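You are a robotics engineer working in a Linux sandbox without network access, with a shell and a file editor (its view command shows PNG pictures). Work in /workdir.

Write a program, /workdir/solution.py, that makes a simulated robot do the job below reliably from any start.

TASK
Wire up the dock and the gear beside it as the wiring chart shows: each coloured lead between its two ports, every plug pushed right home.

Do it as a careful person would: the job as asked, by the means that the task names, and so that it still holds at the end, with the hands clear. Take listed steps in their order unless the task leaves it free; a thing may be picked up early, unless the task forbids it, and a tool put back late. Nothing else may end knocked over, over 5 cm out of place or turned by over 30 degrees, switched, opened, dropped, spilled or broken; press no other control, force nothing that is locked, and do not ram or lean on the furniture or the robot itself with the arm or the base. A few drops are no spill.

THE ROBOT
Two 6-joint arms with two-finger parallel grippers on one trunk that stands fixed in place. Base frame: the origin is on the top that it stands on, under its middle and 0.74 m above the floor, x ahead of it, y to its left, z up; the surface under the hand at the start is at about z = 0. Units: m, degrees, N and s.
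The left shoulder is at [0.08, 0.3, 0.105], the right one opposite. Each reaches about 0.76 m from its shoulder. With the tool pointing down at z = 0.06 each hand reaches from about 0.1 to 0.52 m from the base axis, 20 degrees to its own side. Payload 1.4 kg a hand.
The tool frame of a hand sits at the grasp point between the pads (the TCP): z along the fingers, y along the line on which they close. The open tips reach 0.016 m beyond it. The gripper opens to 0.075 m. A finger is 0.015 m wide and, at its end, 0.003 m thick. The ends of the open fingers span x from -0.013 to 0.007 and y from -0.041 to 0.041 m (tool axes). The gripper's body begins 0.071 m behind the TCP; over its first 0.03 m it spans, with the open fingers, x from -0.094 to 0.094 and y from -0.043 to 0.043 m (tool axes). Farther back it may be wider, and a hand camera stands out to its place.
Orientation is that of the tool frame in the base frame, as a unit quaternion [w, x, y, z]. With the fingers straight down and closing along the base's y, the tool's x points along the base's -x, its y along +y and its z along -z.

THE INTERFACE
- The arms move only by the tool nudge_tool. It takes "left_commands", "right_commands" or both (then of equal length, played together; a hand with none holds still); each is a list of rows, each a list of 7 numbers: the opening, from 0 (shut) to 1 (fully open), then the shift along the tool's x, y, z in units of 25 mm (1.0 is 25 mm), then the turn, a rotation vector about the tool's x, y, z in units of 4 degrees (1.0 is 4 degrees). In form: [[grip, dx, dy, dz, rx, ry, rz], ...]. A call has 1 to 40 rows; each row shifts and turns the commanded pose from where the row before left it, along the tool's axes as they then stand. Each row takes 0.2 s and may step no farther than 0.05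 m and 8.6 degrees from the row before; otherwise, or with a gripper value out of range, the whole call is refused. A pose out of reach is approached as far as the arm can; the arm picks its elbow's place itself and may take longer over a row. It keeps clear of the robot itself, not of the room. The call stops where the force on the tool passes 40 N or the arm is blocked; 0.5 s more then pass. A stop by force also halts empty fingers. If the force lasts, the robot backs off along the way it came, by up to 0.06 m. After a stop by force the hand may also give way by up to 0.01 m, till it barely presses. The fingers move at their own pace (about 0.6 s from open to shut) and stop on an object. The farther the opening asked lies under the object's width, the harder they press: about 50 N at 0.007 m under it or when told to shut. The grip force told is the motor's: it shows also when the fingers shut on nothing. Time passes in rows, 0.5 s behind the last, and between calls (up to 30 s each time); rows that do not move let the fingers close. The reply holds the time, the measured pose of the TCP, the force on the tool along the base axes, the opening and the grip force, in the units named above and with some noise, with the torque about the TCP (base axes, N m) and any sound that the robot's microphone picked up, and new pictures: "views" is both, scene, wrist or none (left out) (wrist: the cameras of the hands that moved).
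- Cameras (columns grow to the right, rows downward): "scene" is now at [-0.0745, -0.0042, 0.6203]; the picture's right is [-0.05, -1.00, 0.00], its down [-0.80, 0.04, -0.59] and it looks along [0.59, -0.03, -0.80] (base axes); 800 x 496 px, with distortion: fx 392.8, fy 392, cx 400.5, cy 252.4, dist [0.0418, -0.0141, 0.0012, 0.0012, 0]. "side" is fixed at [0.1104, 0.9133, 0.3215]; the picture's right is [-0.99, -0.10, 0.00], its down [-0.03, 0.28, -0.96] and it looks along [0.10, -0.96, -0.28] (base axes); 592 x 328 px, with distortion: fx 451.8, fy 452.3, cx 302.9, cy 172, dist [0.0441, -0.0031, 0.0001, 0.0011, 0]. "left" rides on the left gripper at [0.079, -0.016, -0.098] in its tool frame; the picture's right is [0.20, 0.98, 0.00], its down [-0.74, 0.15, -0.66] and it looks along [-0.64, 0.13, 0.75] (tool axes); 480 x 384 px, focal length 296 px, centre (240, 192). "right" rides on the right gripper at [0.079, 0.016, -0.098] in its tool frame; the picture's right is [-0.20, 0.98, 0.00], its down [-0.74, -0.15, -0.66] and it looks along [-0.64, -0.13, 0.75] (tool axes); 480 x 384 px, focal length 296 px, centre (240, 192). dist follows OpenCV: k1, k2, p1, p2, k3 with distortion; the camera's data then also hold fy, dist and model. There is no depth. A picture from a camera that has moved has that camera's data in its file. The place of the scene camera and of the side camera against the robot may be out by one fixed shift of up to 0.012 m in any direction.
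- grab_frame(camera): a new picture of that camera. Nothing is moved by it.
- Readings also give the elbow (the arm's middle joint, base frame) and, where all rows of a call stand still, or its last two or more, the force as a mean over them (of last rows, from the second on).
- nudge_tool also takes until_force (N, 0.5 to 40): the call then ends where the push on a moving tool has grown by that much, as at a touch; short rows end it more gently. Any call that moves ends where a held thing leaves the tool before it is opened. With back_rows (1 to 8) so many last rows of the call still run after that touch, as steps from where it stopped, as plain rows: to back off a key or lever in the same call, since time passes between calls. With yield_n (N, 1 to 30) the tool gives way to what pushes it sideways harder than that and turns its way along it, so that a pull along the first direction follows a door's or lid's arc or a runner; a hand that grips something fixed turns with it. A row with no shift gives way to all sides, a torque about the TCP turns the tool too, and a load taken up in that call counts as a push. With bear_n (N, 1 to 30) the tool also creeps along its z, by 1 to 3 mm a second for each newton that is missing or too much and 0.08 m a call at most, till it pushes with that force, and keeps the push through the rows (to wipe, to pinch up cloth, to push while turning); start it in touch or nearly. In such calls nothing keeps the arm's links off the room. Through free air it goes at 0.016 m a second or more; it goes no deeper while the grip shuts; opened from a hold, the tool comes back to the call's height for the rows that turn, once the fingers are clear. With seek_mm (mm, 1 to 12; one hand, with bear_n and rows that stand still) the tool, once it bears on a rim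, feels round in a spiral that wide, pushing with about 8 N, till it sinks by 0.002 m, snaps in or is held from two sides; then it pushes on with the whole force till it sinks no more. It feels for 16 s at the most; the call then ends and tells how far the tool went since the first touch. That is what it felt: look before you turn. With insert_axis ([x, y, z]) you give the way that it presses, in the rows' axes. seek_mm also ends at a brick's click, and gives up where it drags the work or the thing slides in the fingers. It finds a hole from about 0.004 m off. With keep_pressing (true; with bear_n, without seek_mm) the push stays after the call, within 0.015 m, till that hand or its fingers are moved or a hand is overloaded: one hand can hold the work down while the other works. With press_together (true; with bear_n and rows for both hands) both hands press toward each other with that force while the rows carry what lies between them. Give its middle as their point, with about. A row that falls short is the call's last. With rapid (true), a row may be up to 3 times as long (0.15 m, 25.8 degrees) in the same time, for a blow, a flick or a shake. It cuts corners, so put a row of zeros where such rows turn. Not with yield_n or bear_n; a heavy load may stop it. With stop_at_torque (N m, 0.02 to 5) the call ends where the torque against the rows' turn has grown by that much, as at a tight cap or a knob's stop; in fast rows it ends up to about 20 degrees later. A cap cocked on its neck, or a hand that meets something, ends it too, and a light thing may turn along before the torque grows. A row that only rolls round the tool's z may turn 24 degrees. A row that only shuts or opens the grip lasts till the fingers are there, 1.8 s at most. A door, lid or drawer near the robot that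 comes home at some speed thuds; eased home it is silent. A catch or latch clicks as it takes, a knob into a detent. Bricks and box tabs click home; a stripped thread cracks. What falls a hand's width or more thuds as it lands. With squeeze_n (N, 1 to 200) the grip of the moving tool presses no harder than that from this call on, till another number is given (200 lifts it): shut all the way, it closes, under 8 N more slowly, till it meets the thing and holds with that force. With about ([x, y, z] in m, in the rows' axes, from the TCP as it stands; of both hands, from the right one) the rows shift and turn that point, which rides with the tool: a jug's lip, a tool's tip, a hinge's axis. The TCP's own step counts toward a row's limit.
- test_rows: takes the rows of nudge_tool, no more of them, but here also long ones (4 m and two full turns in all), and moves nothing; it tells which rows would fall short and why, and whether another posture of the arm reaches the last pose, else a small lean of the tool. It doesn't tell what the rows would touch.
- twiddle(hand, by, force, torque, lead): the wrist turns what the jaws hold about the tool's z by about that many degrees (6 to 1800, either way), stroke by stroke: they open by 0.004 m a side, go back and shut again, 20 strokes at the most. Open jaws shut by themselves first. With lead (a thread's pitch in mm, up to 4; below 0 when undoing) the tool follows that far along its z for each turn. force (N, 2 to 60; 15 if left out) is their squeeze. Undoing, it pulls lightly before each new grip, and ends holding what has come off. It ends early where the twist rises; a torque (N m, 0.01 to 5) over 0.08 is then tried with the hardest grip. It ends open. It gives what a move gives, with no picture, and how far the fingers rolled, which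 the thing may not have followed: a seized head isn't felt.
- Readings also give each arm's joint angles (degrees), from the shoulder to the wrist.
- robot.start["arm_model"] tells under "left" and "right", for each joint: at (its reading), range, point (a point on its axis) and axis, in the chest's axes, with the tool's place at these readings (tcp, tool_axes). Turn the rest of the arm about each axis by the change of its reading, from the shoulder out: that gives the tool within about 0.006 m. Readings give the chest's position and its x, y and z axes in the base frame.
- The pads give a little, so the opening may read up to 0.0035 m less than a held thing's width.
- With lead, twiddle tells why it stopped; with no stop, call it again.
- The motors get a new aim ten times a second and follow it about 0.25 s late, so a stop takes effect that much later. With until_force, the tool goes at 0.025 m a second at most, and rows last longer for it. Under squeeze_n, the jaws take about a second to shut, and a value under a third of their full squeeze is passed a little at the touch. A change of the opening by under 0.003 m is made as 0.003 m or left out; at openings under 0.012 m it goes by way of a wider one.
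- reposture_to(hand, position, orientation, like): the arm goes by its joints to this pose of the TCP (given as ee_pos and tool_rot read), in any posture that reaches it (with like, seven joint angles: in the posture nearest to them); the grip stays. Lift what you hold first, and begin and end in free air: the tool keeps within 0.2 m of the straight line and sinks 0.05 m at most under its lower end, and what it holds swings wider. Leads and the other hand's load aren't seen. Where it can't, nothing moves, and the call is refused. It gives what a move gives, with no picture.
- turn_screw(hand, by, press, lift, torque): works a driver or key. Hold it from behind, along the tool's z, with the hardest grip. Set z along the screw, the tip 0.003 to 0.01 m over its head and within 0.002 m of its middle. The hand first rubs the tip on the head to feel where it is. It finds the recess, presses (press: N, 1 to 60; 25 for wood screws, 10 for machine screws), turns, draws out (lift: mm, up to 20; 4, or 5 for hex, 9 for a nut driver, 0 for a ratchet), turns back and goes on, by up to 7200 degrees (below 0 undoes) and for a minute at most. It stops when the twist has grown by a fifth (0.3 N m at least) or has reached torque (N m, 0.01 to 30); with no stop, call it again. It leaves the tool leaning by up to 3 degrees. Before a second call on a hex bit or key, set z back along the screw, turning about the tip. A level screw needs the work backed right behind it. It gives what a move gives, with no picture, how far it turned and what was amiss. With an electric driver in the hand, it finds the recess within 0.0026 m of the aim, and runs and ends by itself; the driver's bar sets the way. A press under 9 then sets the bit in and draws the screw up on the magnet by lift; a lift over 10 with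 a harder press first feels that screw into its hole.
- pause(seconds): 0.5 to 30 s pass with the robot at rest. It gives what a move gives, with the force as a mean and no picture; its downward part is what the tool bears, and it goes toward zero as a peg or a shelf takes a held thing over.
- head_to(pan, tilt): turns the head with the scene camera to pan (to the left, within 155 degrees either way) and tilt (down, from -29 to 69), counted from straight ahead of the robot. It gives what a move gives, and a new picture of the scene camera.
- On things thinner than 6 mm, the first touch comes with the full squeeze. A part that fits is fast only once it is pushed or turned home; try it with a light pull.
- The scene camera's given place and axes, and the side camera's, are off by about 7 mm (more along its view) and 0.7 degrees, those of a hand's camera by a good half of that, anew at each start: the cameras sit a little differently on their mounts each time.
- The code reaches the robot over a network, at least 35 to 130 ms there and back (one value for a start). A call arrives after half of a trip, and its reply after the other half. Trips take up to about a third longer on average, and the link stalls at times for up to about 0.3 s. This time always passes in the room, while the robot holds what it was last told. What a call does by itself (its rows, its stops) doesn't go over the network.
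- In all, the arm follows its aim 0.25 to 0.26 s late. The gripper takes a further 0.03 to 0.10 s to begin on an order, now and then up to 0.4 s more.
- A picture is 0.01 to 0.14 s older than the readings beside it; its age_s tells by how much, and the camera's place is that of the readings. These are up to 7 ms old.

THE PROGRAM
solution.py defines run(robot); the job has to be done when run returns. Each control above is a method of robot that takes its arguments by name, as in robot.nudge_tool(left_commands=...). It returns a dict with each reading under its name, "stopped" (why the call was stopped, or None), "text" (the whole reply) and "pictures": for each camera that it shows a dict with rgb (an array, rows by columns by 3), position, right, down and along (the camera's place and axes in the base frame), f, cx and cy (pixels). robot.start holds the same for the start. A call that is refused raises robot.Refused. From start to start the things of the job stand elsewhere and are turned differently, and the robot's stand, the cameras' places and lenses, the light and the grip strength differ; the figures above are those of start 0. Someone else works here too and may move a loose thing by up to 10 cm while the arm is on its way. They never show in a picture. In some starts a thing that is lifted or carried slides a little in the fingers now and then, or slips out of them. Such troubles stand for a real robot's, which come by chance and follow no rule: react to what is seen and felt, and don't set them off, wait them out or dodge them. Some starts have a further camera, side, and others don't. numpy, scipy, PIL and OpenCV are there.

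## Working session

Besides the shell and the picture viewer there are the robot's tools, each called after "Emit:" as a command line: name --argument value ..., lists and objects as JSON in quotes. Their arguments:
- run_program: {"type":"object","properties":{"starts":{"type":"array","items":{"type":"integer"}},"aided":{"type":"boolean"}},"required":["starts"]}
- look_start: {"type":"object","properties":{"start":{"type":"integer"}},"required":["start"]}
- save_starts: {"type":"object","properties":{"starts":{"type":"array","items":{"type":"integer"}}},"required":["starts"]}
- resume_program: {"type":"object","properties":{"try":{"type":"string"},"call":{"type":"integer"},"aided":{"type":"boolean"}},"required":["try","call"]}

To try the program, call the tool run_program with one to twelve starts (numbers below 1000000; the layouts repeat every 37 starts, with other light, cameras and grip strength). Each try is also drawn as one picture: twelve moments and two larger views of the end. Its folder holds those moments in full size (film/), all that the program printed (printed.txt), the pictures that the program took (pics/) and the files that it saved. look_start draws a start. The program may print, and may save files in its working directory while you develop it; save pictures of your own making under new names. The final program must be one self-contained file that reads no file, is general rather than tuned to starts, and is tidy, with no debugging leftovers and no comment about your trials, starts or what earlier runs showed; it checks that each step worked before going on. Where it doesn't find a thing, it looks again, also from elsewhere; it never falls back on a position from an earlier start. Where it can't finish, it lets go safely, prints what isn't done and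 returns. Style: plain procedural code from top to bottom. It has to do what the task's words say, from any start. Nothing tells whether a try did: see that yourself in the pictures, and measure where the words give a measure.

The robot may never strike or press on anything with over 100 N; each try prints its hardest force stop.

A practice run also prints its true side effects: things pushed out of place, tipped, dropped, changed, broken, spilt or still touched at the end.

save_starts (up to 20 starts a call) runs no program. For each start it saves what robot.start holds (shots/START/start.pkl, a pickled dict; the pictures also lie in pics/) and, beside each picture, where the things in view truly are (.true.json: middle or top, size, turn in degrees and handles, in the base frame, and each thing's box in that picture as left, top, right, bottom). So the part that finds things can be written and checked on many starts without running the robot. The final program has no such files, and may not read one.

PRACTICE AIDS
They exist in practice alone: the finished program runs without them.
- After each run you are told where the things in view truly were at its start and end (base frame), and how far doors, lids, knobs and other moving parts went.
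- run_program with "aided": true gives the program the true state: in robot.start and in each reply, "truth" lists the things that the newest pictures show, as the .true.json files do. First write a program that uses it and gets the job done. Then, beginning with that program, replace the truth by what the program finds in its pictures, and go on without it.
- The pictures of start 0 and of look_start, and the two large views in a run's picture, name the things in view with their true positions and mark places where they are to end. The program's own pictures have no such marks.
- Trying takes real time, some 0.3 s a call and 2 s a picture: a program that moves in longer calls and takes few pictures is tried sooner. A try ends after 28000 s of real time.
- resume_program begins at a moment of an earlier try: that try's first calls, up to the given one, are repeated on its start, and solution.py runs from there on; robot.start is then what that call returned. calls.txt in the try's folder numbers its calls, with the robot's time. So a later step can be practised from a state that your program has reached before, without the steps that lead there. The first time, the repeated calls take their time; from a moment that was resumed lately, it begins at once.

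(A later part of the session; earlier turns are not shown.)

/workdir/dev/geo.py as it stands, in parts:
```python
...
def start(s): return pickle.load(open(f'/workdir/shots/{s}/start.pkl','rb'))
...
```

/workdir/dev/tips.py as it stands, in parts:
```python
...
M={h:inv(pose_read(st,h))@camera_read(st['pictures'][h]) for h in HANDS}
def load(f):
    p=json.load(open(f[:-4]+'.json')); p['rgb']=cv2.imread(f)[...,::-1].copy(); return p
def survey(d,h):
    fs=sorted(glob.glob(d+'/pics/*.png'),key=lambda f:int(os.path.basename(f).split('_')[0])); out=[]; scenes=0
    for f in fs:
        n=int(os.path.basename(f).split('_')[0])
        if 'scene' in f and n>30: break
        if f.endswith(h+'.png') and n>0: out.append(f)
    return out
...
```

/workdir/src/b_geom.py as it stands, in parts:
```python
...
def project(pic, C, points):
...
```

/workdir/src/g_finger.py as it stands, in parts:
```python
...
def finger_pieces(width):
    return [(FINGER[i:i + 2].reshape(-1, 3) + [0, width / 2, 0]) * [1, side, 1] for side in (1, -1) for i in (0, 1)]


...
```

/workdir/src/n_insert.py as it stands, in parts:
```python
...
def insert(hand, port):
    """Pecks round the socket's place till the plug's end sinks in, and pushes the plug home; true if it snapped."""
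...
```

```bash
cd /workdir; ls; diff -q solution.py runs/069_start234/solution.py; wc -l src/*.py; cat src/g_finger.py; cat src/e_cal.py
```

```text
__pycache__
an
dev
lg
mk
mkfinal
old
pics
runs
shots
solution.py
src
start0
v
     9 src/a_head.py
    82 src/b_geom.py
    62 src/c_arm.py
   129 src/d_row.py
    31 src/d_scene.py
    67 src/e_cal.py
    91 src/f_room.py
    43 src/g_finger.py
   118 src/h_plug.py
   156 src/i_move.py
   188 src/j_find.py
   124 src/k_ready.py
    98 src/l_plan.py
   241 src/m_take.py
   312 src/n_insert.py
   222 src/o_run.py
    14 src/p_main.py
    10 src/t1.py
     4 src/t2.py
    12 src/t3.py
    14 src/t4.py
    17 src/t5.py
    18 src/t6.py
     7 src/t7.py
    35 src/t8.py
    14 src/t9.py
    36 src/x_dbg.py
    41 src/y_trace.py
  2195 total


# ---------------------------------------------------------------- the fingers in the hand's pictures

def finger_pieces(width):
    return [(FINGER[i:i + 2].reshape(-1, 3) + [0, width / 2, 0]) * [1, side, 1] for side in (1, -1) for i in (0, 1)]


def outline_mask(shape, outlines, corner=(0, 0)):
    """The share of each pixel that the convex hulls of these sets of picture points cover."""
    mask = np.zeros((shape[0] * 4, shape[1] * 4), np.uint8)
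    for points in outlines:
        cv2.fillConvexPoly(mask, cv2.convexHull(np.int32(np.clip(points - corner + .5, -2000, 2000) * 64 - 8)), 255, cv2.LINE_8, 4)
    return cv2.resize(mask, shape[1::-1], interpolation=cv2.INTER_AREA).astype(np.float32) / 255


def find_fingertips(pic, C, width, reach=24):
    """For each finger: the place of its tip in tool axes, where the picture shows it, and the score of the match."""
    red, found = pic['rgb'][..., 0].astype(np.float32), []
    outlines = [project(pic, C, piece) for piece in finger_pieces(width)]
    for side in (1, -1):
        tip = (FINGER[0, :2].mean(0) + [0, width / 2, 0]) * [1, side, 1]
        at = project(pic, C, tip)[0]
        u, v = np.int32(at) - [12, 6]
        patch = cv2.GaussianBlur(-outline_mask((26, 25), outlines, (u, v)), (0, 0), .7)
        score = cv2.matchTemplate(red[v - reach:v + 26 + reach, u - reach:u + 25 + reach], patch, cv2.TM_CCOEFF_NORMED)
        r, c = np.add(np.unravel_index(np.argmax(score[1:-1, 1:-1]), (2 * reach - 1,) * 2), 1)
        found.append((tip, at + [c + peak_offset(score[r, c - 1:c + 2]) - reach, r + peak_offset(score[r - 1:r + 2, c]) - reach], score[r, c]))
    return found


def sight_fingers(hand):
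    """Adds the open fingertips in the hand's newest picture to the calibration; true once both are well known."""
    pic, sightings = S['pic'][hand], S['tip sightings'][hand]
    found = find_fingertips(pic, S['told mount'][hand], S['reply'][hand + '_width'])
    for earlier, (_, at, score) in zip(sightings, found):
        if score > .9:
            earlier.append((score, *at))
    if not all(sightings):
        return False
    best = [np.array(sorted(s)[-3:]) for s in sightings]
    S['tips'][hand] = pic, [f[0] for f in found], np.array([np.median(b[b[:, 0] > b[-1, 0] - .03, 1:], 0) for b in best])
    return all(b[-1, 0] > .96 or len(b) == 3 and np.ptp(b[:, 1:], axis=0).max() < 1 for b in best)


# ---------------------------------------------------------------- calibration of the hands
# Each hand has these errors: its base (6), its joints (6), its gripper's place (3) and its camera's mount (6).

CAL_SPREAD = np.r_[.02, .02, .004, .01, .012, .04, .02, .02, .02, .04, .04, .05, [.003] * 6, [.007] * 3]


def use_calibration(hand, cal):
    told, W = S['told'][hand], moved(S['base'], cal[:6])
    S['cal'][hand], S['mount'][hand] = cal, S['told mount'][hand] @ moved(np.eye(4), cal[15:])
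    S['arm'][hand] = dict(at=told['at'] - cal[6:12], range=told['range'], axes=told['axes'] @ W[:3, :3].T,
                          points=apply(W, told['points']), tool=W @ told['tool'] @ frame(cal[12:15]))


def camera(hand):
    return tool_at(hand, S['q'][hand]) @ S['mount'][hand]


def point_slopes(hand, q, place):
    """The pose of a frame that rides on the tool, and how it changes with the errors."""
    T, axes, points = forward(S['arm'][hand], q)
    P, J = T @ place, np.zeros((6, len(CAL_SPREAD)))
    J[:3, :3], J[:3, 12:15] = np.eye(3), T[:3, :3]
    J[:, 3:6] = jacobian(np.eye(3), np.tile(S['base'][:3, 3] + S['cal'][hand][:3], (3, 1)), P[:3, 3])
    J[:, 6:12] = jacobian(axes, points, P[:3, 3])
    return P, J


def calibrate(hand):
    """Fits the hand's errors to all its sightings of the fronts and of its fingertips, and to its touches of the desk."""
    for _ in range(3):
        cal, terms = S['cal'][hand], []
        for q, seen, info in S['fixes'][hand]:
            C, J = point_slopes(hand, q, S['mount'][hand])
            J[:3, 15:18] = J[3:, 18:] = C[:3, :3]
            miss = gap(C, seen)
            terms.append((J, miss, info / max(1, miss @ info @ miss / 20)))
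        for q, tip, height in S['touches'][hand]:
            P, J = point_slopes(hand, q, frame(tip))
            terms.append((J[2:3], [height - P[2, 3]], np.eye(1) / .0004 ** 2))
        if hand in S['tips']:
            pic, tips, seen = S['tips'][hand]
            shown = np.array([project(pic, S['mount'][hand] @ moved(np.eye(4), d), tips).ravel() for d in np.eye(7, 6) * 1e-5])
            terms.append((np.c_[np.zeros((4, 15)), (shown[:6] - shown[6]).T / 1e-5], seen.ravel() - shown[6], np.eye(4) / .4 ** 2))
        H = np.diag(CAL_SPREAD ** -2.) + sum(J.T @ info @ J for J, _, info in terms)
        g = -cal / CAL_SPREAD ** 2 + sum(J.T @ info @ miss for J, miss, info in terms)
        use_calibration(hand, cal + np.linalg.solve(H, g))


def find_fronts(pic, C, fewest):
    """The camera's pose from the fronts, which are sought near where they are expected, and then farther off."""
    return locate_camera(pic, C, .006, (.002, .009), fewest) or locate_camera(pic, C, .014, (.005, .025), 3)


def sight_row(hand, roughly_known=False):
    """Finds the fronts in the hand's newest picture, and adds that sighting to the calibration."""
    pic, C = S['pic'][hand], camera(hand)
    if roughly_known:
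        fix = locate_camera(pic, C, .025, (.012, .06), 5) or locate_camera(pic, C, .048, (.02, .08), 7)
    else:
        fix = find_fronts(pic, C, 3)
    if fix:
        slack = np.diag(np.repeat([.0007, .004], 3) ** 2)
        S['fixes'][hand].append((S['q'][hand], fix['C'], np.linalg.inv(np.linalg.inv(fix['info'] + 1e-3 * np.eye(6)) + slack)))
        calibrate(hand)
    return fix
```

Emit:
save_starts --starts '[291,254]'

```text
shots/291: start.pkl, pics/000_scene.true.json, pics/000_right.true.json, pics/000_left.true.json, pics/000_side.true.json
shots/254: start.pkl, pics/000_scene.true.json, pics/000_right.true.json, pics/000_left.true.json, pics/000_side.true.json
```

```bash
cd /workdir; python3 -c "
import pickle
for s in (291,254):
    d=pickle.load(open(f'shots/{s}/start.pkl','rb'))
    print(s,d['left_width'],d['right_width'])
    for k in ('left','right'):
        p=d['pictures'][k]; print({a:b for a,b in p.items() if a!='rgb'})
"; cat src/a_head.py src/b_geom.py src/c_arm.py src/d_scene.py src/k_ready.py; cat dev/tips.py
```

```text
291 0.075 0.075
{'position': array([0.3256, 0.2817, 0.2299]), 'right': array([-0.2118,  0.9772, -0.0087]), 'down': array([0.7321, 0.1645, 0.6611]), 'along': array([ 0.6474,  0.1337, -0.7503]), 'f': 296.1, 'cx': 240.0, 'cy': 192.0, 'age_s': 0.109}
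{'position': array([ 0.3194, -0.2817,  0.2294]), 'right': array([0.2088, 0.9779, 0.0064]), 'down': array([ 0.7403, -0.1624,  0.6524]), 'along': array([ 0.6391, -0.1315, -0.7578]), 'f': 296.1, 'cx': 240.0, 'cy': 192.0, 'age_s': 0.102}
254 0.0749 0.0749
{'position': array([0.3207, 0.2808, 0.2364]), 'right': array([-0.2121,  0.9771, -0.0124]), 'down': array([0.7312, 0.1671, 0.6614]), 'along': array([ 0.6484,  0.1311, -0.75  ]), 'f': 296.1, 'cx': 240.0, 'cy': 192.0, 'age_s': 0.046}
{'position': array([ 0.3187, -0.2823,  0.2292]), 'right': array([0.2094, 0.9779, 0.0037]), 'down': array([ 0.7407, -0.1611,  0.6522]), 'along': array([ 0.6384, -0.1338, -0.758 ]), 'f': 296.1, 'cx': 240.0, 'cy': 192.0, 'age_s': 0.035}
from itertools import islice, product

import numpy as np
import cv2
from scipy.optimize import least_squares, linear_sum_assignment
from scipy.spatial.distance import cdist

HANDS = ('left', 'right')
S = {}


# ---------------------------------------------------------------- geometry

def rot(v):
    return cv2.Rodrigues(np.array(v, float))[0]


def turn_of(R):
    """Rotation vector of a rotation matrix."""
    v = np.array([R[2, 1] - R[1, 2], R[0, 2] - R[2, 0], R[1, 0] - R[0, 1]]) / 2
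    s, c = np.linalg.norm(v), (np.trace(R) - 1) / 2
    return v * np.arctan2(s, c) / s if s > 1e-7 else cv2.Rodrigues(np.ascontiguousarray(R))[0].ravel()


def frame(p=(0, 0, 0), R=np.eye(3)):
    T = np.eye(4)
    T[:3, :3], T[:3, 3] = R, p
    return T


def inv(T):
    return frame(-T[:3, :3].T @ T[:3, 3], T[:3, :3].T)


def apply(T, points):
    return np.asarray(points) @ T[:3, :3].T + T[:3, 3]


def moved(T, x):
    """T shifted by x[:3] and turned about its own origin by x[3:], both in the outer frame."""
    return frame(T[:3, 3] + x[:3], rot(x[3:6]) @ T[:3, :3])


def shifted(T, dx=0., dy=0., dz=0.):
    return frame(T[:3, 3] + [dx, dy, dz], T[:3, :3])


def gap(A, B):
    """The shift and turn that take A to B."""
    return np.r_[B[:3, 3] - A[:3, 3], turn_of(B[:3, :3] @ A[:3, :3].T)]


def about(axis, degrees):
    return rot(np.eye(3)[axis] * np.radians(degrees))


def tool_rot(yaw, tilt):
    """Fingers down, leaning forward by tilt, with forward turned to the heading yaw."""
    return about(2, yaw) @ about(1, -tilt) @ np.diag([-1., 1, -1])


def heading(v):
    return np.degrees(np.arctan2(v[1], v[0]))


def wrap(degrees):
    return (degrees + 180) % 360 - 180


def pose_read(reply, hand):
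    w, *v = reply[hand + '_tool_rot']
    n = np.linalg.norm(v)
    return frame(reply[hand + '_ee_pos'], rot(np.array(v) / max(n, 1e-9) * 2 * np.arctan2(n, w)))


def camera_read(pic):
    u, _, v = np.linalg.svd(np.array([pic['right'], pic['down'], pic['along']], float).T)
    return frame(pic['position'], u @ v)


def project(pic, C, points):
    c = (np.reshape(points, (-1, 3)) - C[:3, 3]) @ C[:3, :3]
    n = c[:, :2] / np.maximum(c[:, 2:], 1e-3)
    if 'dist' in pic:
        k1, k2, p1, p2, k3 = pic['dist']
        n = np.clip(n, -1.6, 1.6)
        x, y = n.T
        r = x * x + y * y
        n = np.c_[x * k + 2 * p1 * x * y + p2 * (r + 2 * x * x), y * k + p1 * (r + 2 * y * y) + 2 * p2 * x * y]
    return n * [pic['f'], pic.get('fy', pic['f'])] + [pic['cx'] - .5, pic['cy'] - .5]


# ---------------------------------------------------------------- the arms' model
# The world frame stands on the desk under the dock's USB 2 port: x into the devices, y to the left.
# S['told'] holds each arm as the robot describes it, in the base frame; S['arm'] holds it as calibrated, in the world frame.

JOINTS = [0, 1, 3, 4, 5, 6]


def load_arm(start, hand):
    m = start['arm_model'][hand]
    chest = frame(start['chest position'], np.array(start['chest axes'], float).T)
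    axes = np.array(m['axis'], float)[JOINTS] @ chest[:3, :3].T
    u, _, v = np.linalg.svd(np.array(m['tool_axes'], float).T)
    return dict(at=np.radians(m['at'])[JOINTS], range=np.radians(m['range'])[JOINTS], axes=axes / np.linalg.norm(axes, axis=1)[:, None],
                points=apply(chest, np.array(m['point'], float)[JOINTS]), tool=chest @ frame(m['tcp'], u @ v))


def forward(arm, q):
    """The tool's pose, the joints' axes and a point on each."""
    R, p, axes, points = np.eye(3), np.zeros(3), np.empty((6, 3)), np.empty((6, 3))
    for i, angle in enumerate(q - arm['at']):
        axes[i], points[i] = R @ arm['axes'][i], R @ arm['points'][i] + p
        R = R @ rot(arm['axes'][i] * angle)
        p = points[i] - R @ arm['points'][i]
    return frame(p, R) @ arm['tool'], axes, points


def jacobian(axes, points, at):
    a, r = axes.T, (at - points).T
    return np.r_[a[[1, 2, 0]] * r[[2, 0, 1]] - a[[2, 0, 1]] * r[[1, 2, 0]], a]


def tool_at(hand, q):
    return forward(S['arm'][hand], q)[0]


def joints_for(hand, T, q=None, margin=4.):
    """The joint readings that put the tool at T, or None where the arm can't reach it."""
    arm = S['arm'][hand]
    if q is None:
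        bearing = heading(T[:3, 3] - .16 * T[:3, 2] - .04 * T[:3, 0] - arm['points'][0])
        side = 1 if hand == 'left' else -1
        q = np.radians([-side * bearing, 30, 80, 60, 90, side * wrap(heading(T[:3, 1]) - bearing - 90)])
    for _ in range(20):
        at, axes, points = forward(arm, q)
        miss = gap(at, T)
        if np.abs(miss).max() < 2e-5:
            low, high = arm['range'].T + np.radians([[margin], [-margin]])
            return q if np.all((q > low) & (q < high)) else None
        J = jacobian(axes, points, at[:3, 3])
        step = np.linalg.solve(J.T @ J + 1e-5 * np.eye(6), J.T @ miss)
        q = q + step / max(1, np.abs(step).max() / .5)
    return None


def joints_read(reply, hand):
    """The joint readings, refined by the finer reading of the tool's pose."""
    q, weight = np.radians(reply[hand + '_joint angles'])[JOINTS], np.array([5, 5, 5, 1, 1, 1])
    at, axes, points = forward(S['told'][hand], q)
    J = jacobian(axes, points, at[:3, 3]) * weight[:, None]
    return q + np.linalg.solve(J.T @ J + 1e-3 * np.eye(6), J.T @ (gap(at, pose_read(reply, hand)) * weight))


def sample(image, pixels):
    u, v = np.int32(np.clip(pixels + .5, 0, [image.shape[1] - 1, image.shape[0] - 1])).T
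    return image[v, u]


def find_row(pic):
    """Where the row of devices stands in the base frame (x, y, heading), and how well the scene picture agrees."""
    points, expected = [], []
    for left, right, height, depth, shade in DEVICES.values():
        for y in np.linspace(right + .007, left - .007, int((left - right) / .014) + 1):
            points += [(0, y, .01), (0, y, height - .01), (.012, y, height), (depth - .02, y, height), (-.01, y, 0), (-.025, y, 0)]
            expected += [(0, shade)] * 4 + [(100, 90)] * 2
        for y in (left + .014, right - .014):
            points += [(0, y, 0), (.012, y, 0)]
            expected += [(70, 70)] * 2
    points, expected, C = np.array(points), np.array(expected) - np.mean(expected, 0), camera_read(pic)
    rgb = pic['rgb'].astype(np.float32)
    best, sharp = np.array([.5, .08, 0]), np.dstack([np.clip(300 * (1 - rgb[..., 2] / (rgb[..., 0] + 15)) - 50, 0, 100), rgb[..., 2]])
    for blur, steps, counts in ((3, (.012, .014, .04), (13, 32, 8)), (1.5, (.004, .004, .012), (5, 5, 5)), (1, (.0015, .0015, .004), (4, 4, 4))):
        features = cv2.GaussianBlur(sharp, (0, 0), blur)
        xs, ys, turns = (b + s * np.arange(-n, n + 1) for b, s, n in zip(best, steps, counts))
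        places, top = np.array([(x, y, 0) for x in xs for y in ys]), -1
        for turn in turns:
            seen = sample(features, project(pic, C, places[:, None] + points @ rot([0, 0, turn]).T)).reshape(len(places), -1, 2)
            seen = seen - seen.mean(1, keepdims=True)
            score = ((seen * expected).sum(1) / (np.linalg.norm(seen, axis=1) + 1) / np.linalg.norm(expected, axis=0)).mean(1)
            if score.max() > top:
                top, best = score.max(), np.r_[places[score.argmax(), :2], turn]
    return best, top


# ---------------------------------------------------------------- getting ready: the row, the chart and the hands' errors

PARKS = (  # outward bearing, lean and elbow, each kind leaving another part of the desk in view
    ((15, -32, 80), (0, -32, 80), (10, -22, 80)), ((100, 10, 85), (70, 0, 85), (-40, -25, 95), (-20, -25, 95)), ((-45, -25, 95), (-20, -25, 95)))


def park(hand, variant=0):
    """Raises the arm out of the scene camera's view as far as the room lets it."""
    for bearing, lean, elbow in PARKS[variant % 3] + PARKS[0]:
        q = np.radians([-bearing, lean, elbow, 80, 90, 0])
        if np.abs(q - S['aim'][hand]).max() < .02:
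            return True
        if clearance(hand, q, OPEN) > .012 and travel(hand, q, OPEN):
            anchor(hand)
            return True
    return False


def look_round(pan, tilt):
    """A picture from the scene camera, and that camera's pose."""
    pic = note(S['robot'].head_to(pan=float(pan), tilt=float(tilt)))['pictures']['scene']
    return pic, S['base'] @ camera_read(pic)


def row_bearing():
    return heading(apply(inv(S['base']), [0, -.05, 0]))


def locate_row():
    best, score = find_row(S['pic']['scene'])
    for pan, tilt in ((0, 50), (-20, 50), (20, 50), (0, 42)):
        if score > .52:
            break
        best, score = max((best, score), find_row(look_round(pan, tilt)[0]), key=lambda found: found[1])
    place_row(best)
    return score > .4


def learn_wiring():
    for variant, (turn, tilt) in enumerate(((0, 40), (8, 32), (-8, 45), (0, 25), (15, 40), (-15, 35))):
        for hand in HANDS:
            park(hand, variant // 3)
        S['wiring'] = read_chart(*look_round(row_bearing() + turn, tilt))
        if S['wiring']:
            return True
    return False


def survey_row(hand):
    """Calibrates the hand from views of the fronts and of its own fingertips."""
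    shoulder = S['arm'][hand]['points'][0, 1]
    centre = np.clip(shoulder + (-.05 if hand == 'left' else .05), -.33, .17)
    views = ((-.17, 0, .08, 0, 20), (-.11, .1, .07, 0, 25), (-.11, 0, .07, 30, 28), (-.07, -.05, .055, 0, 40), (-.11, -.1, .07, -25, 25),
             (-.11, -.1, .07, 50, 25), (-.13, .05, .07, -15, 25), (-.12, -.2, .07, 10, 25), (-.12, .15, .07, -10, 25), (-.09, .03, .06, 10, 33))
    known = False
    for x, y, z, yaw, tilt in views:
        q = joints_for(hand, frame([x, centre + y, z], tool_rot(yaw, tilt)))
        if q is not None and clearance(hand, q, OPEN) > .025 and travel(hand, q, OPEN, look=True):
            known = sight_fingers(hand)
            sight_row(hand, True)
        if known and len(S['fixes'][hand]) >= 5:
            break
    return len(S['fixes'][hand]) >= 2


def bare_spots(view, radius, own=None):
    """The places of the view's map with nothing but desk, or the lead of the colour own, within this radius."""
    taken = np.max([desk_map(view, colour) for colour in COLOURS if colour != own], 0) > .4
    if own:
        taken &= cv2.dilate(desk_map(view, own), np.ones((3, 3))) < .5
        taken |= cv2.GaussianBlur(desk_map(view, own), (0, 0), .005 / view['cell']) > .6
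    room = cv2.distanceTransform(np.uint8(np.pad(~taken & (view['seen'] > 0), 1)), cv2.DIST_L2, 3)[1:-1, 1:-1] * view['cell']
    return view['low'] + np.argwhere(room > radius) * view['cell']


def touch_desk(hand, view, near):
    """Sets the shut fingertips down on a bare spot near this place, to learn the height of the desk."""
    spots, shoulder = bare_spots(view, .028), S['arm'][hand]['points'][0, :2]
    for spot in spots[np.argsort(np.linalg.norm(spots - near, axis=1))[:3000:150]]:
        T = frame([*spot, .016], tool_rot(heading(spot - shoulder), 0))
        q = joints_for(hand, shifted(T, dz=.025))
        if q is not None and clearance(hand, q, .004) > .015 and travel(hand, q, .004):
            break
    else:
        return
    slide(hand, shifted(T, dz=.01), hold=3)
    free, pressed = force(hand)[2], []
    for height in np.arange(.008, -.016, -.002):
        if not slide(hand, shifted(T, dz=height), hold=3):
            break
        pressed.append((force(hand)[2] - free, S['q'][hand]))
        if pressed[-1][0] > 11:
            S['touches'][hand].append((S['q'][hand], [0, 0, .016], -pressed[-1][0] * GIVE))
            break
    slide(hand, shifted(T, dz=.04))
    calibrate(hand)


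def get_ready():
    if not locate_row():
        return 'the row of devices was not found'
    for hand in HANDS:
        anchor(hand)
    if not learn_wiring():
        return 'the wiring chart could not be read'
    view = desk_view(0)
    for hand in HANDS:
        if not survey_row(hand):
            return f'the {hand} hand does not see the ports'
        shoulder = S['arm'][hand]['points'][0, 1]
        for y in (.08, -.14):
            touch_desk(hand, view, (-.2, np.clip(shoulder + y * (1 if hand == 'left' else -1), -.45, .42)))
        park(hand)
    return None


def desk_view(variant):
    """The desk as the scene camera sees it with the arms out of the way."""
    park('left', variant)
    park('right', variant + variant // 3)
    pic, C = look_round(.6 * row_bearing() + (0, 15, -15, 0)[variant % 4], 60 - 4 * (variant % 2))
    return make_view(pic, C, solid_mask(pic, C, HANDS), (S['base'][0, 3] + .04, WALL_Y), (.1, .65), .002)
import sys,glob,json,pickle,os; sys.path.insert(0,'/workdir')
import numpy as np,cv2
ns={}; exec(''.join(open(f).read() for f in sorted(glob.glob('/workdir/src/[a-w]_*.py'))),ns); globals().update(ns)
st=pickle.load(open(sorted(glob.glob('/workdir/shots/*/start.pkl'))[0],'rb'))
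M={h:inv(pose_read(st,h))@camera_read(st['pictures'][h]) for h in HANDS}
def load(f):
    p=json.load(open(f[:-4]+'.json')); p['rgb']=cv2.imread(f)[...,::-1].copy(); return p
def survey(d,h):
    fs=sorted(glob.glob(d+'/pics/*.png'),key=lambda f:int(os.path.basename(f).split('_')[0])); out=[]; scenes=0
    for f in fs:
        n=int(os.path.basename(f).split('_')[0])
        if 'scene' in f and n>30: break
        if f.endswith(h+'.png') and n>0: out.append(f)
    return out
if __name__=='__main__':
    for f in survey(sys.argv[1],sys.argv[2]):
        r=find_fingertips(load(f),M[sys.argv[2]],.0749)
        print(os.path.basename(f),[(np.round(a,1).tolist(),round(float(s),3)) for _,a,s in r])
    print([project(load(f),M[sys.argv[2]],t)[0].round(1) for t,_,_ in r])
```

```bash
cd /workdir; cat src/h_plug.py src/n_insert.py
```

```text
# ---------------------------------------------------------------- plugs in pictures
# A plug's frame lies in the middle of its body's front: x toward the tip, y across its width.

PLUGS = {  # the body's length, width and height, and the length of the tip
    'audio': (.028, .012, .012, .014), 'usb': (.028, .018, .012, .009), 'lan': (.028, .016, .014, .013), 'dc': (.028, .013, .013, .010)}
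COLOURS = ('green', 'blue', 'red', 'yellow', 'black', 'purple')
INKS = np.array([[52, 31, 48], [57, 48, 29], [26, 57, 59], [6, 11, 46], [65, 66, 69], [36, 51, 28]])  # what each takes of red, green and blue
WOOD = np.array([171., 135, 82])
ROUNDING, RELIEF = .002, (.010, .0048, .003)
GLOBE = np.array([rot(v)[2] for v in np.random.default_rng(0).normal(size=(80, 3)) * 2])
RING = np.array([[0, np.cos(a), np.sin(a)] for a in np.arange(10) * np.pi / 5])


def plug_size(colour):
    return PLUGS[PORTS[S['wiring'][colour][0]][2]]


def pale_yellow(rgb):
    """How surely each pixel shows a sunlit yellow: bright, and less orange than the wood around it."""
    r, g, b = np.moveaxis(cv2.GaussianBlur(rgb, (0, 0), .7), 2, 0)
    hue = (g - b) / (np.maximum(r - b, 0) + 4)
    around = cv2.medianBlur(np.uint8(np.clip(hue, 0, 1) * 255), 61) / np.float32(255)
    return np.clip(np.min([(hue - np.maximum(.76, around + .12)) / .16, (g - 190) / 32, (g - b - 60) / 16, (r - g + 15) / 10], 0) + .5, 0, 1)


def colour_maps(pic):
    """For each lead's colour, how surely each pixel shows it, from 0 to 1. The desk's wood sets the white balance."""
    if 'maps' not in pic:
        rgb = pic['rgb'].astype(np.float32)
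        r, g, b = rgb[::4, ::4].reshape(-1, 3).T
        wood = (r > g) & (g > b) & (r - b > .3 * r) & (r - b < .68 * r) & (g > .6 * r) & (r > 70) & (r < 250)
        desk = np.median(np.c_[r, g, b][wood], 0) if wood.sum() > 200 else WOOD
        r, g, b = np.moveaxis(rgb * np.float32(np.clip(WOOD / desk * desk[1] / WOOD[1], .85, 1.2)), 2, 0)
        top = np.maximum(np.maximum(r, g), b) + 12
        glare = np.clip((rgb[..., :2].min(2) - 235) / 80, 0, 1)
        tints = {'green': ((g - np.maximum(r, b)) / top, .14, .3), 'blue': (np.minimum(b - r, 3 * (g - r) + 10) / top - (b <= g), .16, .36),
                 'red': ((r - g - abs(g - b)) / top, .27, .45), 'yellow': ((np.minimum(r, g) - b) / top + glare, .45, .24),
                 'purple': ((np.minimum(r, b) - g) / top, .1, .26)}
        maps = pic['maps'] = {colour: np.clip((tint - half) / span + .5, 0, 1) for colour, (tint, half, span) in tints.items()}
        if 'dist' in pic:  # from afar, blue and the wood's orange cancel out at a lead's edges
            maps['blue'] = np.clip(2.2 * cv2.GaussianBlur(maps['blue'], (0, 0), .8), 0, 1)
        else:
            maps['yellow'] = np.maximum(maps['yellow'], pale_yellow(rgb))
        warmth = 2 * r - b
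        shade = np.percentile(warmth[::4, ::4].ravel()[wood], 12) if wood.sum() > 200 else 150
        around = cv2.morphologyEx(cv2.blur(warmth, (3, 3)), cv2.MORPH_CLOSE, np.ones((17, 17) if 'dist' in pic else (51, 51)))
        limit = .44 * shade + .22 * np.maximum(around, shade)
        dark = (1 - np.maximum(warmth, g) / limit) / .7
        if 'dist' not in pic:  # from close by, a shadow is as brown as the wood and a black lead is not
            brown = cv2.GaussianBlur((r - b) / top, (0, 0), .6)
            dark = np.minimum(dark, (.86 - brown / (np.median(brown[::4, ::4].ravel()[wood]) if wood.sum() > 200 else .5)) / .3)
            dark = cv2.morphologyEx(dark, cv2.MORPH_OPEN, np.ones((3, 3)))
        maps['black'] = np.clip(dark + .5, 0, 1) * (1 - np.max(list(maps.values()), 0))
    return pic['maps']


def hull_distance(points, pixels):
    """Distance of each pixel from the convex hull of the points, below zero inside."""
    P = points[cv2.convexHull(np.float32(points), returnPoints=False).ravel()]
    edge = np.roll(P, -1, 0) - P
    length = np.hypot(*edge.T) + 1e-9
    ex, ey = edge.T / length
    dx, dy = pixels[:, :1] - P[:, 0], pixels[:, 1:] - P[:, 1]
    out, along = (dx * ey - dy * ex).max(1), dx * ex + dy * ey
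    return np.where(out > 0, np.sqrt(((dx * ey - dy * ex) ** 2 + (along - np.clip(along, 0, length)) ** 2).min(1)), out)


def plug_distances(pic, C, P, size, pixels):
    """Distance of each pixel from the plug's body and from its strain relief, and the pixels to a metre there."""
    length, width, height = size[:3]
    scale = pic['f'] / max((apply(P, [-length / 2, 0, 0]) - C[:3, 3]) @ C[:3, 2], .03)
    core = CORNERS * (np.array([length, width, height]) / 2 - ROUNDING) - [length / 2, 0, 0]
    cone = np.r_[RING * RELIEF[1] - [length, 0, 0], RING * RELIEF[2] - [length + RELIEF[0], 0, 0]]
    seen = project(pic, C, apply(P, np.r_[core, cone]))
    return hull_distance(seen[:8], pixels) - ROUNDING * scale, hull_distance(seen[8:], pixels), scale


def fit_plug(pic, C, colour, P0, spread, hidden=None):
    """Fits the plug's outline to the picture, from P0 and with the given spread of its six freedoms along its level axes."""
    size, shown, free = plug_size(colour), colour_maps(pic)[colour], np.flatnonzero(spread)
    x, level = np.zeros(len(free)), frame(P0[:3, 3], about(2, heading(P0[:, 0])))

    def pose(x):
        return level @ moved(inv(level) @ P0, np.eye(6)[:, free] @ x)
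    for band in (.005, .002):
        P = pose(x)
        box = project(pic, C, apply(P, CORNERS * [.028, .016, .014] - [.018, 0, 0]))
        (u0, v0), (u1, v1) = np.int32(np.clip([box.min(0), box.max(0)], 0, np.array(shown.shape[::-1]) - 1))
        stride = 2 if (u1 - u0) * (v1 - v0) * band > 15 else 1
        pixels = np.mgrid[u0:u1 + 1:stride, v0:v1 + 1:stride].reshape(2, -1).T
        body, relief, scale = plug_distances(pic, C, P, size, pixels)
        cord = project(pic, C, apply(P, np.r_[RING * .004 - [size[0] + RELIEF[0], 0, 0], RING * .008 - [size[0] + .026, 0, 0]]))
        near = abs(np.minimum(body, relief)) < band * scale + 1
        use = near & (hull_distance(cord, pixels) > 0)
        if hidden is not None:
            use &= ~hidden[pixels[:, 1], pixels[:, 0]]
        if use.sum() < 20:
            return None
        pixels, seen, soft = pixels[use], shown[pixels[use, 1], pixels[use, 0]], max(.6, band * scale / 8)

        def misses(x):
            body, relief, _ = plug_distances(pic, C, pose(x), size, pixels)
            return np.r_[(.5 - .5 * np.tanh((np.minimum(body, relief) + .4) / soft / 2) - seen) * stride, x / np.array(spread)[free]]
        fit = least_squares(misses, x, x_scale=np.array([.001] * 3 + [.03] * 3)[free], xtol=1e-3, ftol=1e-3, max_nfev=12)
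        x = fit.x
    return dict(P=pose(x), miss=np.abs(fit.fun[:len(seen)]).mean() / stride, share=use.sum() / near.sum())


def finger_mask(hand, near_only=False):
    """The pixels of the hand's newest picture that its fingers cover."""
    pic, C = S['pic'][hand], S['mount'][hand]
    pieces = [p for p in finger_pieces(S['reply'][hand + '_width']) if not near_only or p[:, 1].sum() * C[1, 3] > 0]
    mask = outline_mask(pic['rgb'].shape, [project(pic, C, p) for p in pieces]) > .2
    mask[255:] = True
    return cv2.dilate(np.uint8(mask), np.ones((3, 3))) > 0


# ---------------------------------------------------------------- plugging in
# S['load'] holds a held plug's pose in the tool's frame.
# S['skew'] takes the hand's pose as its joints read to its pose as its camera last saw it against the fronts.

PLAY = np.array([.004, .008, .008, .026, .024, .02])  # a joint follows its order evenly once it has run this far one way
FLEX = .0012  # how much deeper the plug's end reads under a light push
SUNK = .0036  # it reads deeper than this under a firm push only if it is in the socket
PECKS = ((0, .3), (0, -.7), (0, 1.3), (0, -1.7), (0, 2.3), (1.1, .3), (-1.1, .3), (0, -2.7), (0, 3.3), (0, -3.7), (0, 4.5), (0, -4.9),
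         (1.1, -.9), (-1.1, -.9), (1.1, 1.5), (-1.1, 1.5))  # mm to the left and up


def correct_by_sight(hand):
    """Renews the skew from the hand's newest picture; true if the fronts were found in it."""
    fix = find_fronts(S['pic'][hand], S['skew'] @ camera(hand), 2)
    if fix:
        S['skew'] = fix['C'] @ inv(camera(hand))
    return fix is not None


def rear_rise(hand, colour):
    """How much higher than thought the held plug's rear edge shows in the hand's newest picture; None if it doesn't show."""
    pic, size = S['pic'][hand], plug_size(colour)
    ys, zs = np.linspace(-1, 1, 15) * (size[1] / 2 - .0016), np.arange(.007, -.007, -.0001)
    points = [(ROUNDING - size[0], y, z - size[2] / 2) for y in ys for z in zs]
    pixels = project(pic, S['mount'][hand], apply(S['load'][hand], points))
    shown = cv2.remap(colour_maps(pic)[colour], np.float32(pixels)[None], None, cv2.INTER_LINEAR).reshape(len(ys), -1)
    hidden = sample(finger_mask(hand, True), pixels).reshape(len(ys), -1)
    edges = []
    for line, behind in zip(shown, hidden):
        drops = [n for n in np.flatnonzero((line[:-1] > .5) & (line[1:] <= .5)) if 15 <= n < len(zs) - 15]
        edges += [zs[n] for n in drops if line[n - 15:n].mean() > .7 and line[n:n + 15].mean() < .3 and not behind[n - 5:n + 5].any()][:1]
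    edges = np.array(edges)
    support = (abs(edges[:, None] - edges) < .0003).sum(1)
    return None if support.max(initial=0) < 2 else float(np.median(edges[abs(edges - edges[support.argmax()]) < .0003]))


def tip_place(hand, port):
    """Where the end of the held plug is, counted from the middle of the port's mouth."""
    return apply(inv(port_pose(port)) @ S['skew'] @ tool(hand) @ S['load'][hand], [PLUGS[PORTS[port][2]][3], 0, 0])


def tip_joints(hand, port, x, y, z):
    """The joint readings that put the end of the held plug at this place."""
    P = inv(S['skew']) @ port_pose(port, x - PLUGS[PORTS[port][2]][3], y, z)
    q = joints_for(hand, P @ inv(S['load'][hand]), S['q'][hand], -3)
    return S['q'][hand] if q is None else q


def press(hand, port, push, q=None, **options):
    """Orders the soft joints so far beyond q that the plug's end pushes into the port with this force; gives its depth."""
    q = S['q'][hand] if q is None else q
    T, axes, points = forward(S['arm'][hand], q)
    lever = jacobian(axes, points, apply(T @ S['load'][hand], [PLUGS[PORTS[port][2]][3], 0, 0]))[0]
    follow(hand, [q + lever * push / STIFFNESS], **options)
    return tip_place(hand, port)[0]


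def line_up(hand, port, x, y, z, look=False):
    """Brings the plug's end near this place, with every joint running the way that it will run into the port."""
    near, far = tip_joints(hand, port, x, y, z), tip_joints(hand, port, x - .005, y, z)
    follow(hand, [far + np.sign(far - near) * PLAY, near], hold=1, look=look)
    if look:
        correct_by_sight(hand)


def advance(hand, port, depths, y, z):
    """Goes on through these depths, allowing for the present lag of the joints."""
    lag = S['aim'][hand] - S['q'][hand]
    follow(hand, [tip_joints(hand, port, x, y, z) + lag for x in depths], hold=1)


def slide_load(hand, by):
    """Takes the held plug to stand out farther by so much, along the line on which the camera sees its rear edge."""
    ray = apply(S['load'][hand], [-.026, 0, -.006]) - S['mount'][hand][:3, 3]
    S['load'][hand] = shifted(S['load'][hand], *ray * by / (ray @ S['load'][hand][:3, 0]))


def feel_front(hand, port):
    """Presses the plug's end on the front above the socket, and so learns how far the plug stands out of the fingers; true if it met the front."""
    for _ in range(2):
        line_up(hand, port, -.007, 0, .006, look=True)
        depth, push = press(hand, port, 5), 5
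        for _ in range(6):
            gain = press(hand, port, push) - depth
            depth += gain
            if push == 8 and gain < .0012:
                draw_back(hand, port, depth - .005)
                slide_load(hand, FLEX - depth)
                return True
            if gain > .004 and tip_place(hand, port)[2] > .02:
                break
            push = 5 if gain > .004 else 8
        slide_load(hand, -depth)
    return False


def peck(hand, port, y, z, look=False):
    """Sets the plug's end straight against this place of the front and presses lightly; true if it may be in the socket."""
    line_up(hand, port, -.004, y, z, look)
    advance(hand, port, [-.003, -.0015], y, z)
    advance(hand, port, [-.0005, .001, .0025], y, z)
    return press(hand, port, 8) > FLEX + .0004


def draw_back(hand, port, x):
    """Eases off the push, and draws the plug's end straight back to this depth."""
    at = tip_place(hand, port)
    follow(hand, [tip_joints(hand, port, depth, at[1], at[2]) for depth in (at[0] - .002, x)], step=.008)


def astray(hand, port):
    """True if the hand has gone where it couldn't with the plug's end in the socket."""
    x, y, z = tip_place(hand, port)
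    return x > PLUGS[PORTS[port][2]][3] + .01 or np.hypot(y, z) > .011


def push_home(hand, port):
    """Pushes the plug in harder and harder till it snaps, gives it a last firm push, and eases off; true if it snapped."""
    across, snaps = tip_place(hand, port)[1:], S['snaps']
    for push in (10, 13, 16, 19, 21, 22):
        depth = press(hand, port, push, tip_joints(hand, port, tip_place(hand, port)[0], *across))
        if S['snaps'] > snaps:
            break
        if push == 13 and depth < SUNK or astray(hand, port):
            return False
    for push, back in ((23, 0), (15, 0), (4, .002), (1, 0)):
        press(hand, port, push, tip_joints(hand, port, tip_place(hand, port)[0] - back, *across))
    if S['snaps'] > snaps:
        S['snapped'].add(port)
    return S['snaps'] > snaps


def push_anew(hand, port, depth):
    """Takes a fresh, square grip on a plug whose end stands this deep in the port, and pushes it home; true if it snapped."""
    follow(hand, [], PLUGS[PORTS[port][2]][1] + .01, hold=3)
    line_up(hand, port, depth - .003, 0, 0)
    advance(hand, port, [depth - .002, depth - .001], 0, 0)
    advance(hand, port, [depth], 0, 0)
    follow(hand, [], 0, hold=4)
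    return fits(opening(hand), PLUGS[PORTS[port][2]][1]) and push_home(hand, port)


def insert(hand, port):
    """Pecks round the socket's place till the plug's end sinks in, and pushes the plug home; true if it snapped."""
    stops = S['stops']
    if not feel_front(hand, port):
        return False
    for n, (y, z) in enumerate(PECKS):
        if S['stops'] > stops:
            return False
        if peck(hand, port, y / 1000, z / 1000, look=not n) and push_home(hand, port):
            return True
        if tip_place(hand, port)[0] > .004:
            break
        draw_back(hand, port, -.004)
    for _ in range(2):
        depth = tip_place(hand, port)[0]
        if depth > .004 and not astray(hand, port) and push_anew(hand, port, min(depth, PLUGS[PORTS[port][2]][3] - .001)):
            return True
    return False


def plug_in(hand, colour, port):
    """Takes the plug that the hand holds to the port and pushes it home; true if it went in."""
    size = plug_size(colour)
    before = port_pose(port, -.07, 0, .022) @ inv(S['load'][hand])
    views = [frame(before[:3, 3] + [back, 0, 0], tool_rot(0, tilt)) for tilt in (22, 30, 38) for back in (0, -.02)]
    if not any(travel(hand, reachable(hand, T, size[1], .008), look=True) for T in views) or not fits(opening(hand), size[1]):
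        return False
    sight_row(hand)
    anchor(hand)
    rise = rear_rise(hand, colour)
    rise = .0005 if rise is None else rise
    S['load'][hand] = S['load'][hand] @ frame([0, 0, rise])
    slide_load(hand, .0015 + 4 * max(0, rise - .001))
    if not can_insert(hand, port, S['load'][hand], size[1], .001):
        return False
    S['skew'] = np.eye(4)
    slide(hand, port_pose(port, -size[3] - .02, 0, .01) @ inv(S['load'][hand]))
    if insert(hand, port):
        return True
    draw_back(hand, port, -.025)
    return False


def leave_plug(hand, port):
    """Opens the fingers round a plug that is in, and draws them away."""
    S['load'].pop(hand, None)
    follow(hand, [], PLUGS[PORTS[port][2]][1] + .008, hold=3)
    slide(hand, tool(hand) @ frame([0, 0, -.04]), step=.015)
    S['home'].add(port)
    S['laid'] = None


# ---------------------------------------------------------------- checking the ports
# S['seat'] holds how far each plug seemed to stand out when it was first seen home, since the light shifts its edges a little.

OUTS = np.arange(-.005, .022, .0001)


def colour_of(port):
    return next(colour for colour in COLOURS if port in S['wiring'][colour])


def hand_for(port):
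    return min(HANDS, key=lambda hand: abs(S['arm'][hand]['points'][0, 1] - PORTS[port][3]))


def edge_colours(pic, C, port, x, facing):
    """The colours at one of the rounded top edges of a plug, if that stood out of the port by each of OUTS."""
    _, width, height, _ = PLUGS[PORTS[port][2]]
    edge = np.array([x, 0, height / 2 - ROUNDING]) + about(1, facing)[:, 2] * ROUNDING
    points = edge + [(-out, y, 0) for out in OUTS for y in np.linspace(-1, 1, 9) * (width / 2 - .003)]
    pixels = np.float32(project(pic, C, apply(port_pose(port), points))).reshape(len(OUTS), -1, 2)
    return cv2.GaussianBlur(cv2.remap(np.float32(pic['rgb']), pixels, None, cv2.INTER_CUBIC).mean(1), (1, 0), 0, sigmaY=4)


def out_by_front_edge(pic, C, port):
    """How far the plug stands out, from the step in colour at which its plain top begins."""
    line = edge_colours(pic, C, port, -ROUNDING, 40)
    steps = np.linalg.norm(line[10:160] - line[:150], axis=1)
    uneven = [np.linalg.norm(line[n + 20:n + 110] - line[n + 60:n + 110].mean(0), axis=1).max() for n in range(len(steps))]
    first = max(np.argmax(steps - .5 * np.array(uneven)) - 5, 0)
    return OUTS[first + np.argmax(steps[first:first + 11]) + 5]


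def out_by_rear_edge(pic, C, port):
    """How far the plug stands out, from the gleam on its rear edge."""
    line = edge_colours(pic, C, port, ROUNDING - PLUGS[PORTS[port][2]][0], -45).sum(1)
    rise, fall = line[20:170] - line[:150], line[20:170] - line[40:190]
    return OUTS[np.argmax(np.minimum(rise, fall) + .5 * fall) + 20]


def standing_out(hand, port):
    """How far the plug in this port stands out from its seat in the hand's newest picture: infinite if the port is empty, None if unclear."""
    pic, C, colour = S['pic'][hand], S['skew'] @ camera(hand), colour_of(port)
    gray = cv2.cvtColor(pic['rgb'], cv2.COLOR_RGB2GRAY).astype(np.float32)
    empty = any(MARKS[int(found[0])][2] == port and found[3] == PORT_Z for found in match_marks(pic, gray, C, .002, 1, .75))
    rear = apply(port_pose(port), [(x, y, 0) for x in np.arange(-.036, -.024, .001) for y in (-.002, 0, .002)])
    if empty or sample(colour_maps(pic)[colour], project(pic, C, rear)).mean() < .5:
        return np.inf if empty or port not in S['snapped'] else None
    front = project(pic, C, [(0, PORTS[port][3] + y, z) for y in (-.03, .03) for z in (0 if colour == 'black' else .022, .08)])
    mirrored = outline_mask(gray.shape, [front]) > 0
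    fit = fit_plug(pic, C, colour, port_pose(port, -.002), (.005, .001, .0003, 0, .01, .04), mirrored | finger_mask(hand))
    return np.median([out_by_front_edge(pic, C, port), out_by_rear_edge(pic, C, port), .0005 - fit['P'][0, 3] if fit else .002])


def look_at_port(port, again=False):
    """How far the plug in this port stands out, as a hand's camera sees it from above; None if it gets no good view."""
    hand = hand_for(port)
    park(HANDS[hand == 'left'])
    stances = ((-.055, .075, 0), (-.06, .09, 0), (-.07, .105, 0), (-.07, .08, 10), (-.08, .09, 20), (-.09, .07, 25), (-.11, .08, 35))
    for (x, z, tilt), yaw in product(stances, (20, -20) if again else (0,)):
        T = frame([0, PORTS[port][3], z], about(2, yaw)) @ frame([x, 0, 0], tool_rot(0, tilt))
        if travel(hand, reachable(hand, T, OPEN, .008), OPEN, look=True):
            fix = sight_row(hand)
            if fix:
                S['skew'] = fix['C'] @ inv(camera(hand))
                return standing_out(hand, port)
    return None


def press_again(port, out, view, redo):
    """Grips the plug just seen to stand out so far and pushes it home; with redo, it is laid on the desk unless it snaps."""
    hand, size = hand_for(port), PLUGS[PORTS[port][2]]
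    width, out = size[1] + .01, np.clip(out, .001, size[3] - .003)
    was_home = port in S['home']
    S['home'].discard(port)
    for load in usual_loads(port):
        T = port_pose(port, -out - .003) @ inv(load)
        if can_insert(hand, port, load, width, .002) and travel(hand, joints_for(hand, T @ frame([0, 0, -.035])), width):
            anchor(hand)
            slide(hand, T, step=.012)
            S['load'][hand] = load
            if push_anew(hand, port, size[3] - out) or not redo:
                leave_plug(hand, port)
            else:
                draw_back(hand, port, -.025)
                put_away(hand, port, view)
            return
    if was_home:
        S['home'].add(port)


def check_port(port, view):
    """Takes note if the plug has come out, and presses it while it stands out; true if it was handled."""
    for presses in range(4):
        out, most = look_at_port(port), S['seat'].get(port, .0003) + .0006
        if out is None or most < out < np.inf or out == np.inf and port in S['home']:
            outs = [seen for seen in (out, look_at_port(port, True)) if seen is not None]
            out = None if not outs else np.mean(outs) if max(outs) < min(outs) + .002 else min(outs)
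        if out == np.inf:
            S['home'].discard(port)
            S['seat'].pop(port, None)
        elif out is not None and port in S['home'] and (out <= most or presses and out < .002):
            S['seat'].setdefault(port, max(out, -.0006))
        elif out is not None and presses < 3:
            S['seat'].pop(port, None)
            press_again(port, out, view, presses == 2 and port not in S['redone'])
            S['redone'] |= {port} - S['home']
            continue
        return presses > 0


def check_ports(ports, view):
    """Checks these ports, and again if a plug had to be handled, since that may disturb others."""
    for _ in range(3):
        S['popped'] = False
        if not sum(check_port(port, view) for port in ports) and not S['popped']:
            break
```

```bash
cd /workdir; rm -f v/a.png; grep -n "FINGER" src/*.py | head; python3 - <<'E'
import sys; sys.path.insert(0,'dev')
from tips import *
rows=[]
for d in ('runs/072_start291','runs/072_start290'):
    fs=survey(d,'left')[:3]
    row=[]
    for f in fs[:2]:
        p=load(f); im=cv2.resize(p['rgb'][100:330,60:440,::-1],None,fx=2,fy=2,interpolation=cv2.INTER_CUBIC)
        for piece in finger_pieces(.0749):
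            pts=(project(p,M['left'],piece)-[60,100]+.5)*2
            cv2.polylines(im,[cv2.convexHull(np.int32(pts))],True,(0,255,0),1)
        row.append(im)
    rows.append(np.hstack(row))
cv2.imwrite('v/a.png',np.vstack(rows))
E
```

```text
src/f_room.py:10:FINGER = np.array([  # three cross-sections of a finger from its tip up, in tool axes, y from its pad outward
src/f_room.py:14:FINGER_POINTS = np.r_[np.linspace(FINGER[0], FINGER[1], 5).reshape(-1, 3), np.linspace(FINGER[1], FINGER[2], 8)[1:].reshape(-1, 3),
src/f_room.py:22:    lens, fingers = S['mount'][hand], FINGER_POINTS + [0, width / 2, 0]
src/g_finger.py:6:    return [(FINGER[i:i + 2].reshape(-1, 3) + [0, width / 2, 0]) * [1, side, 1] for side in (1, -1) for i in (0, 1)]
src/g_finger.py:22:        tip = (FINGER[0, :2].mean(0) + [0, width / 2, 0]) * [1, side, 1]
src/l_plan.py:19:    R, tips, axis = lean @ tool_rot(0, tilt), FINGER[0] + [0, width / 2, 0], apply(P, [-back, 0, 0])
src/m_take.py:100:    ends = np.r_[FINGER[0], apply(S['load'][hand], [[.012, 0, -.003], [0, 0, -.007], [-.028, 0, -.007]])]
```

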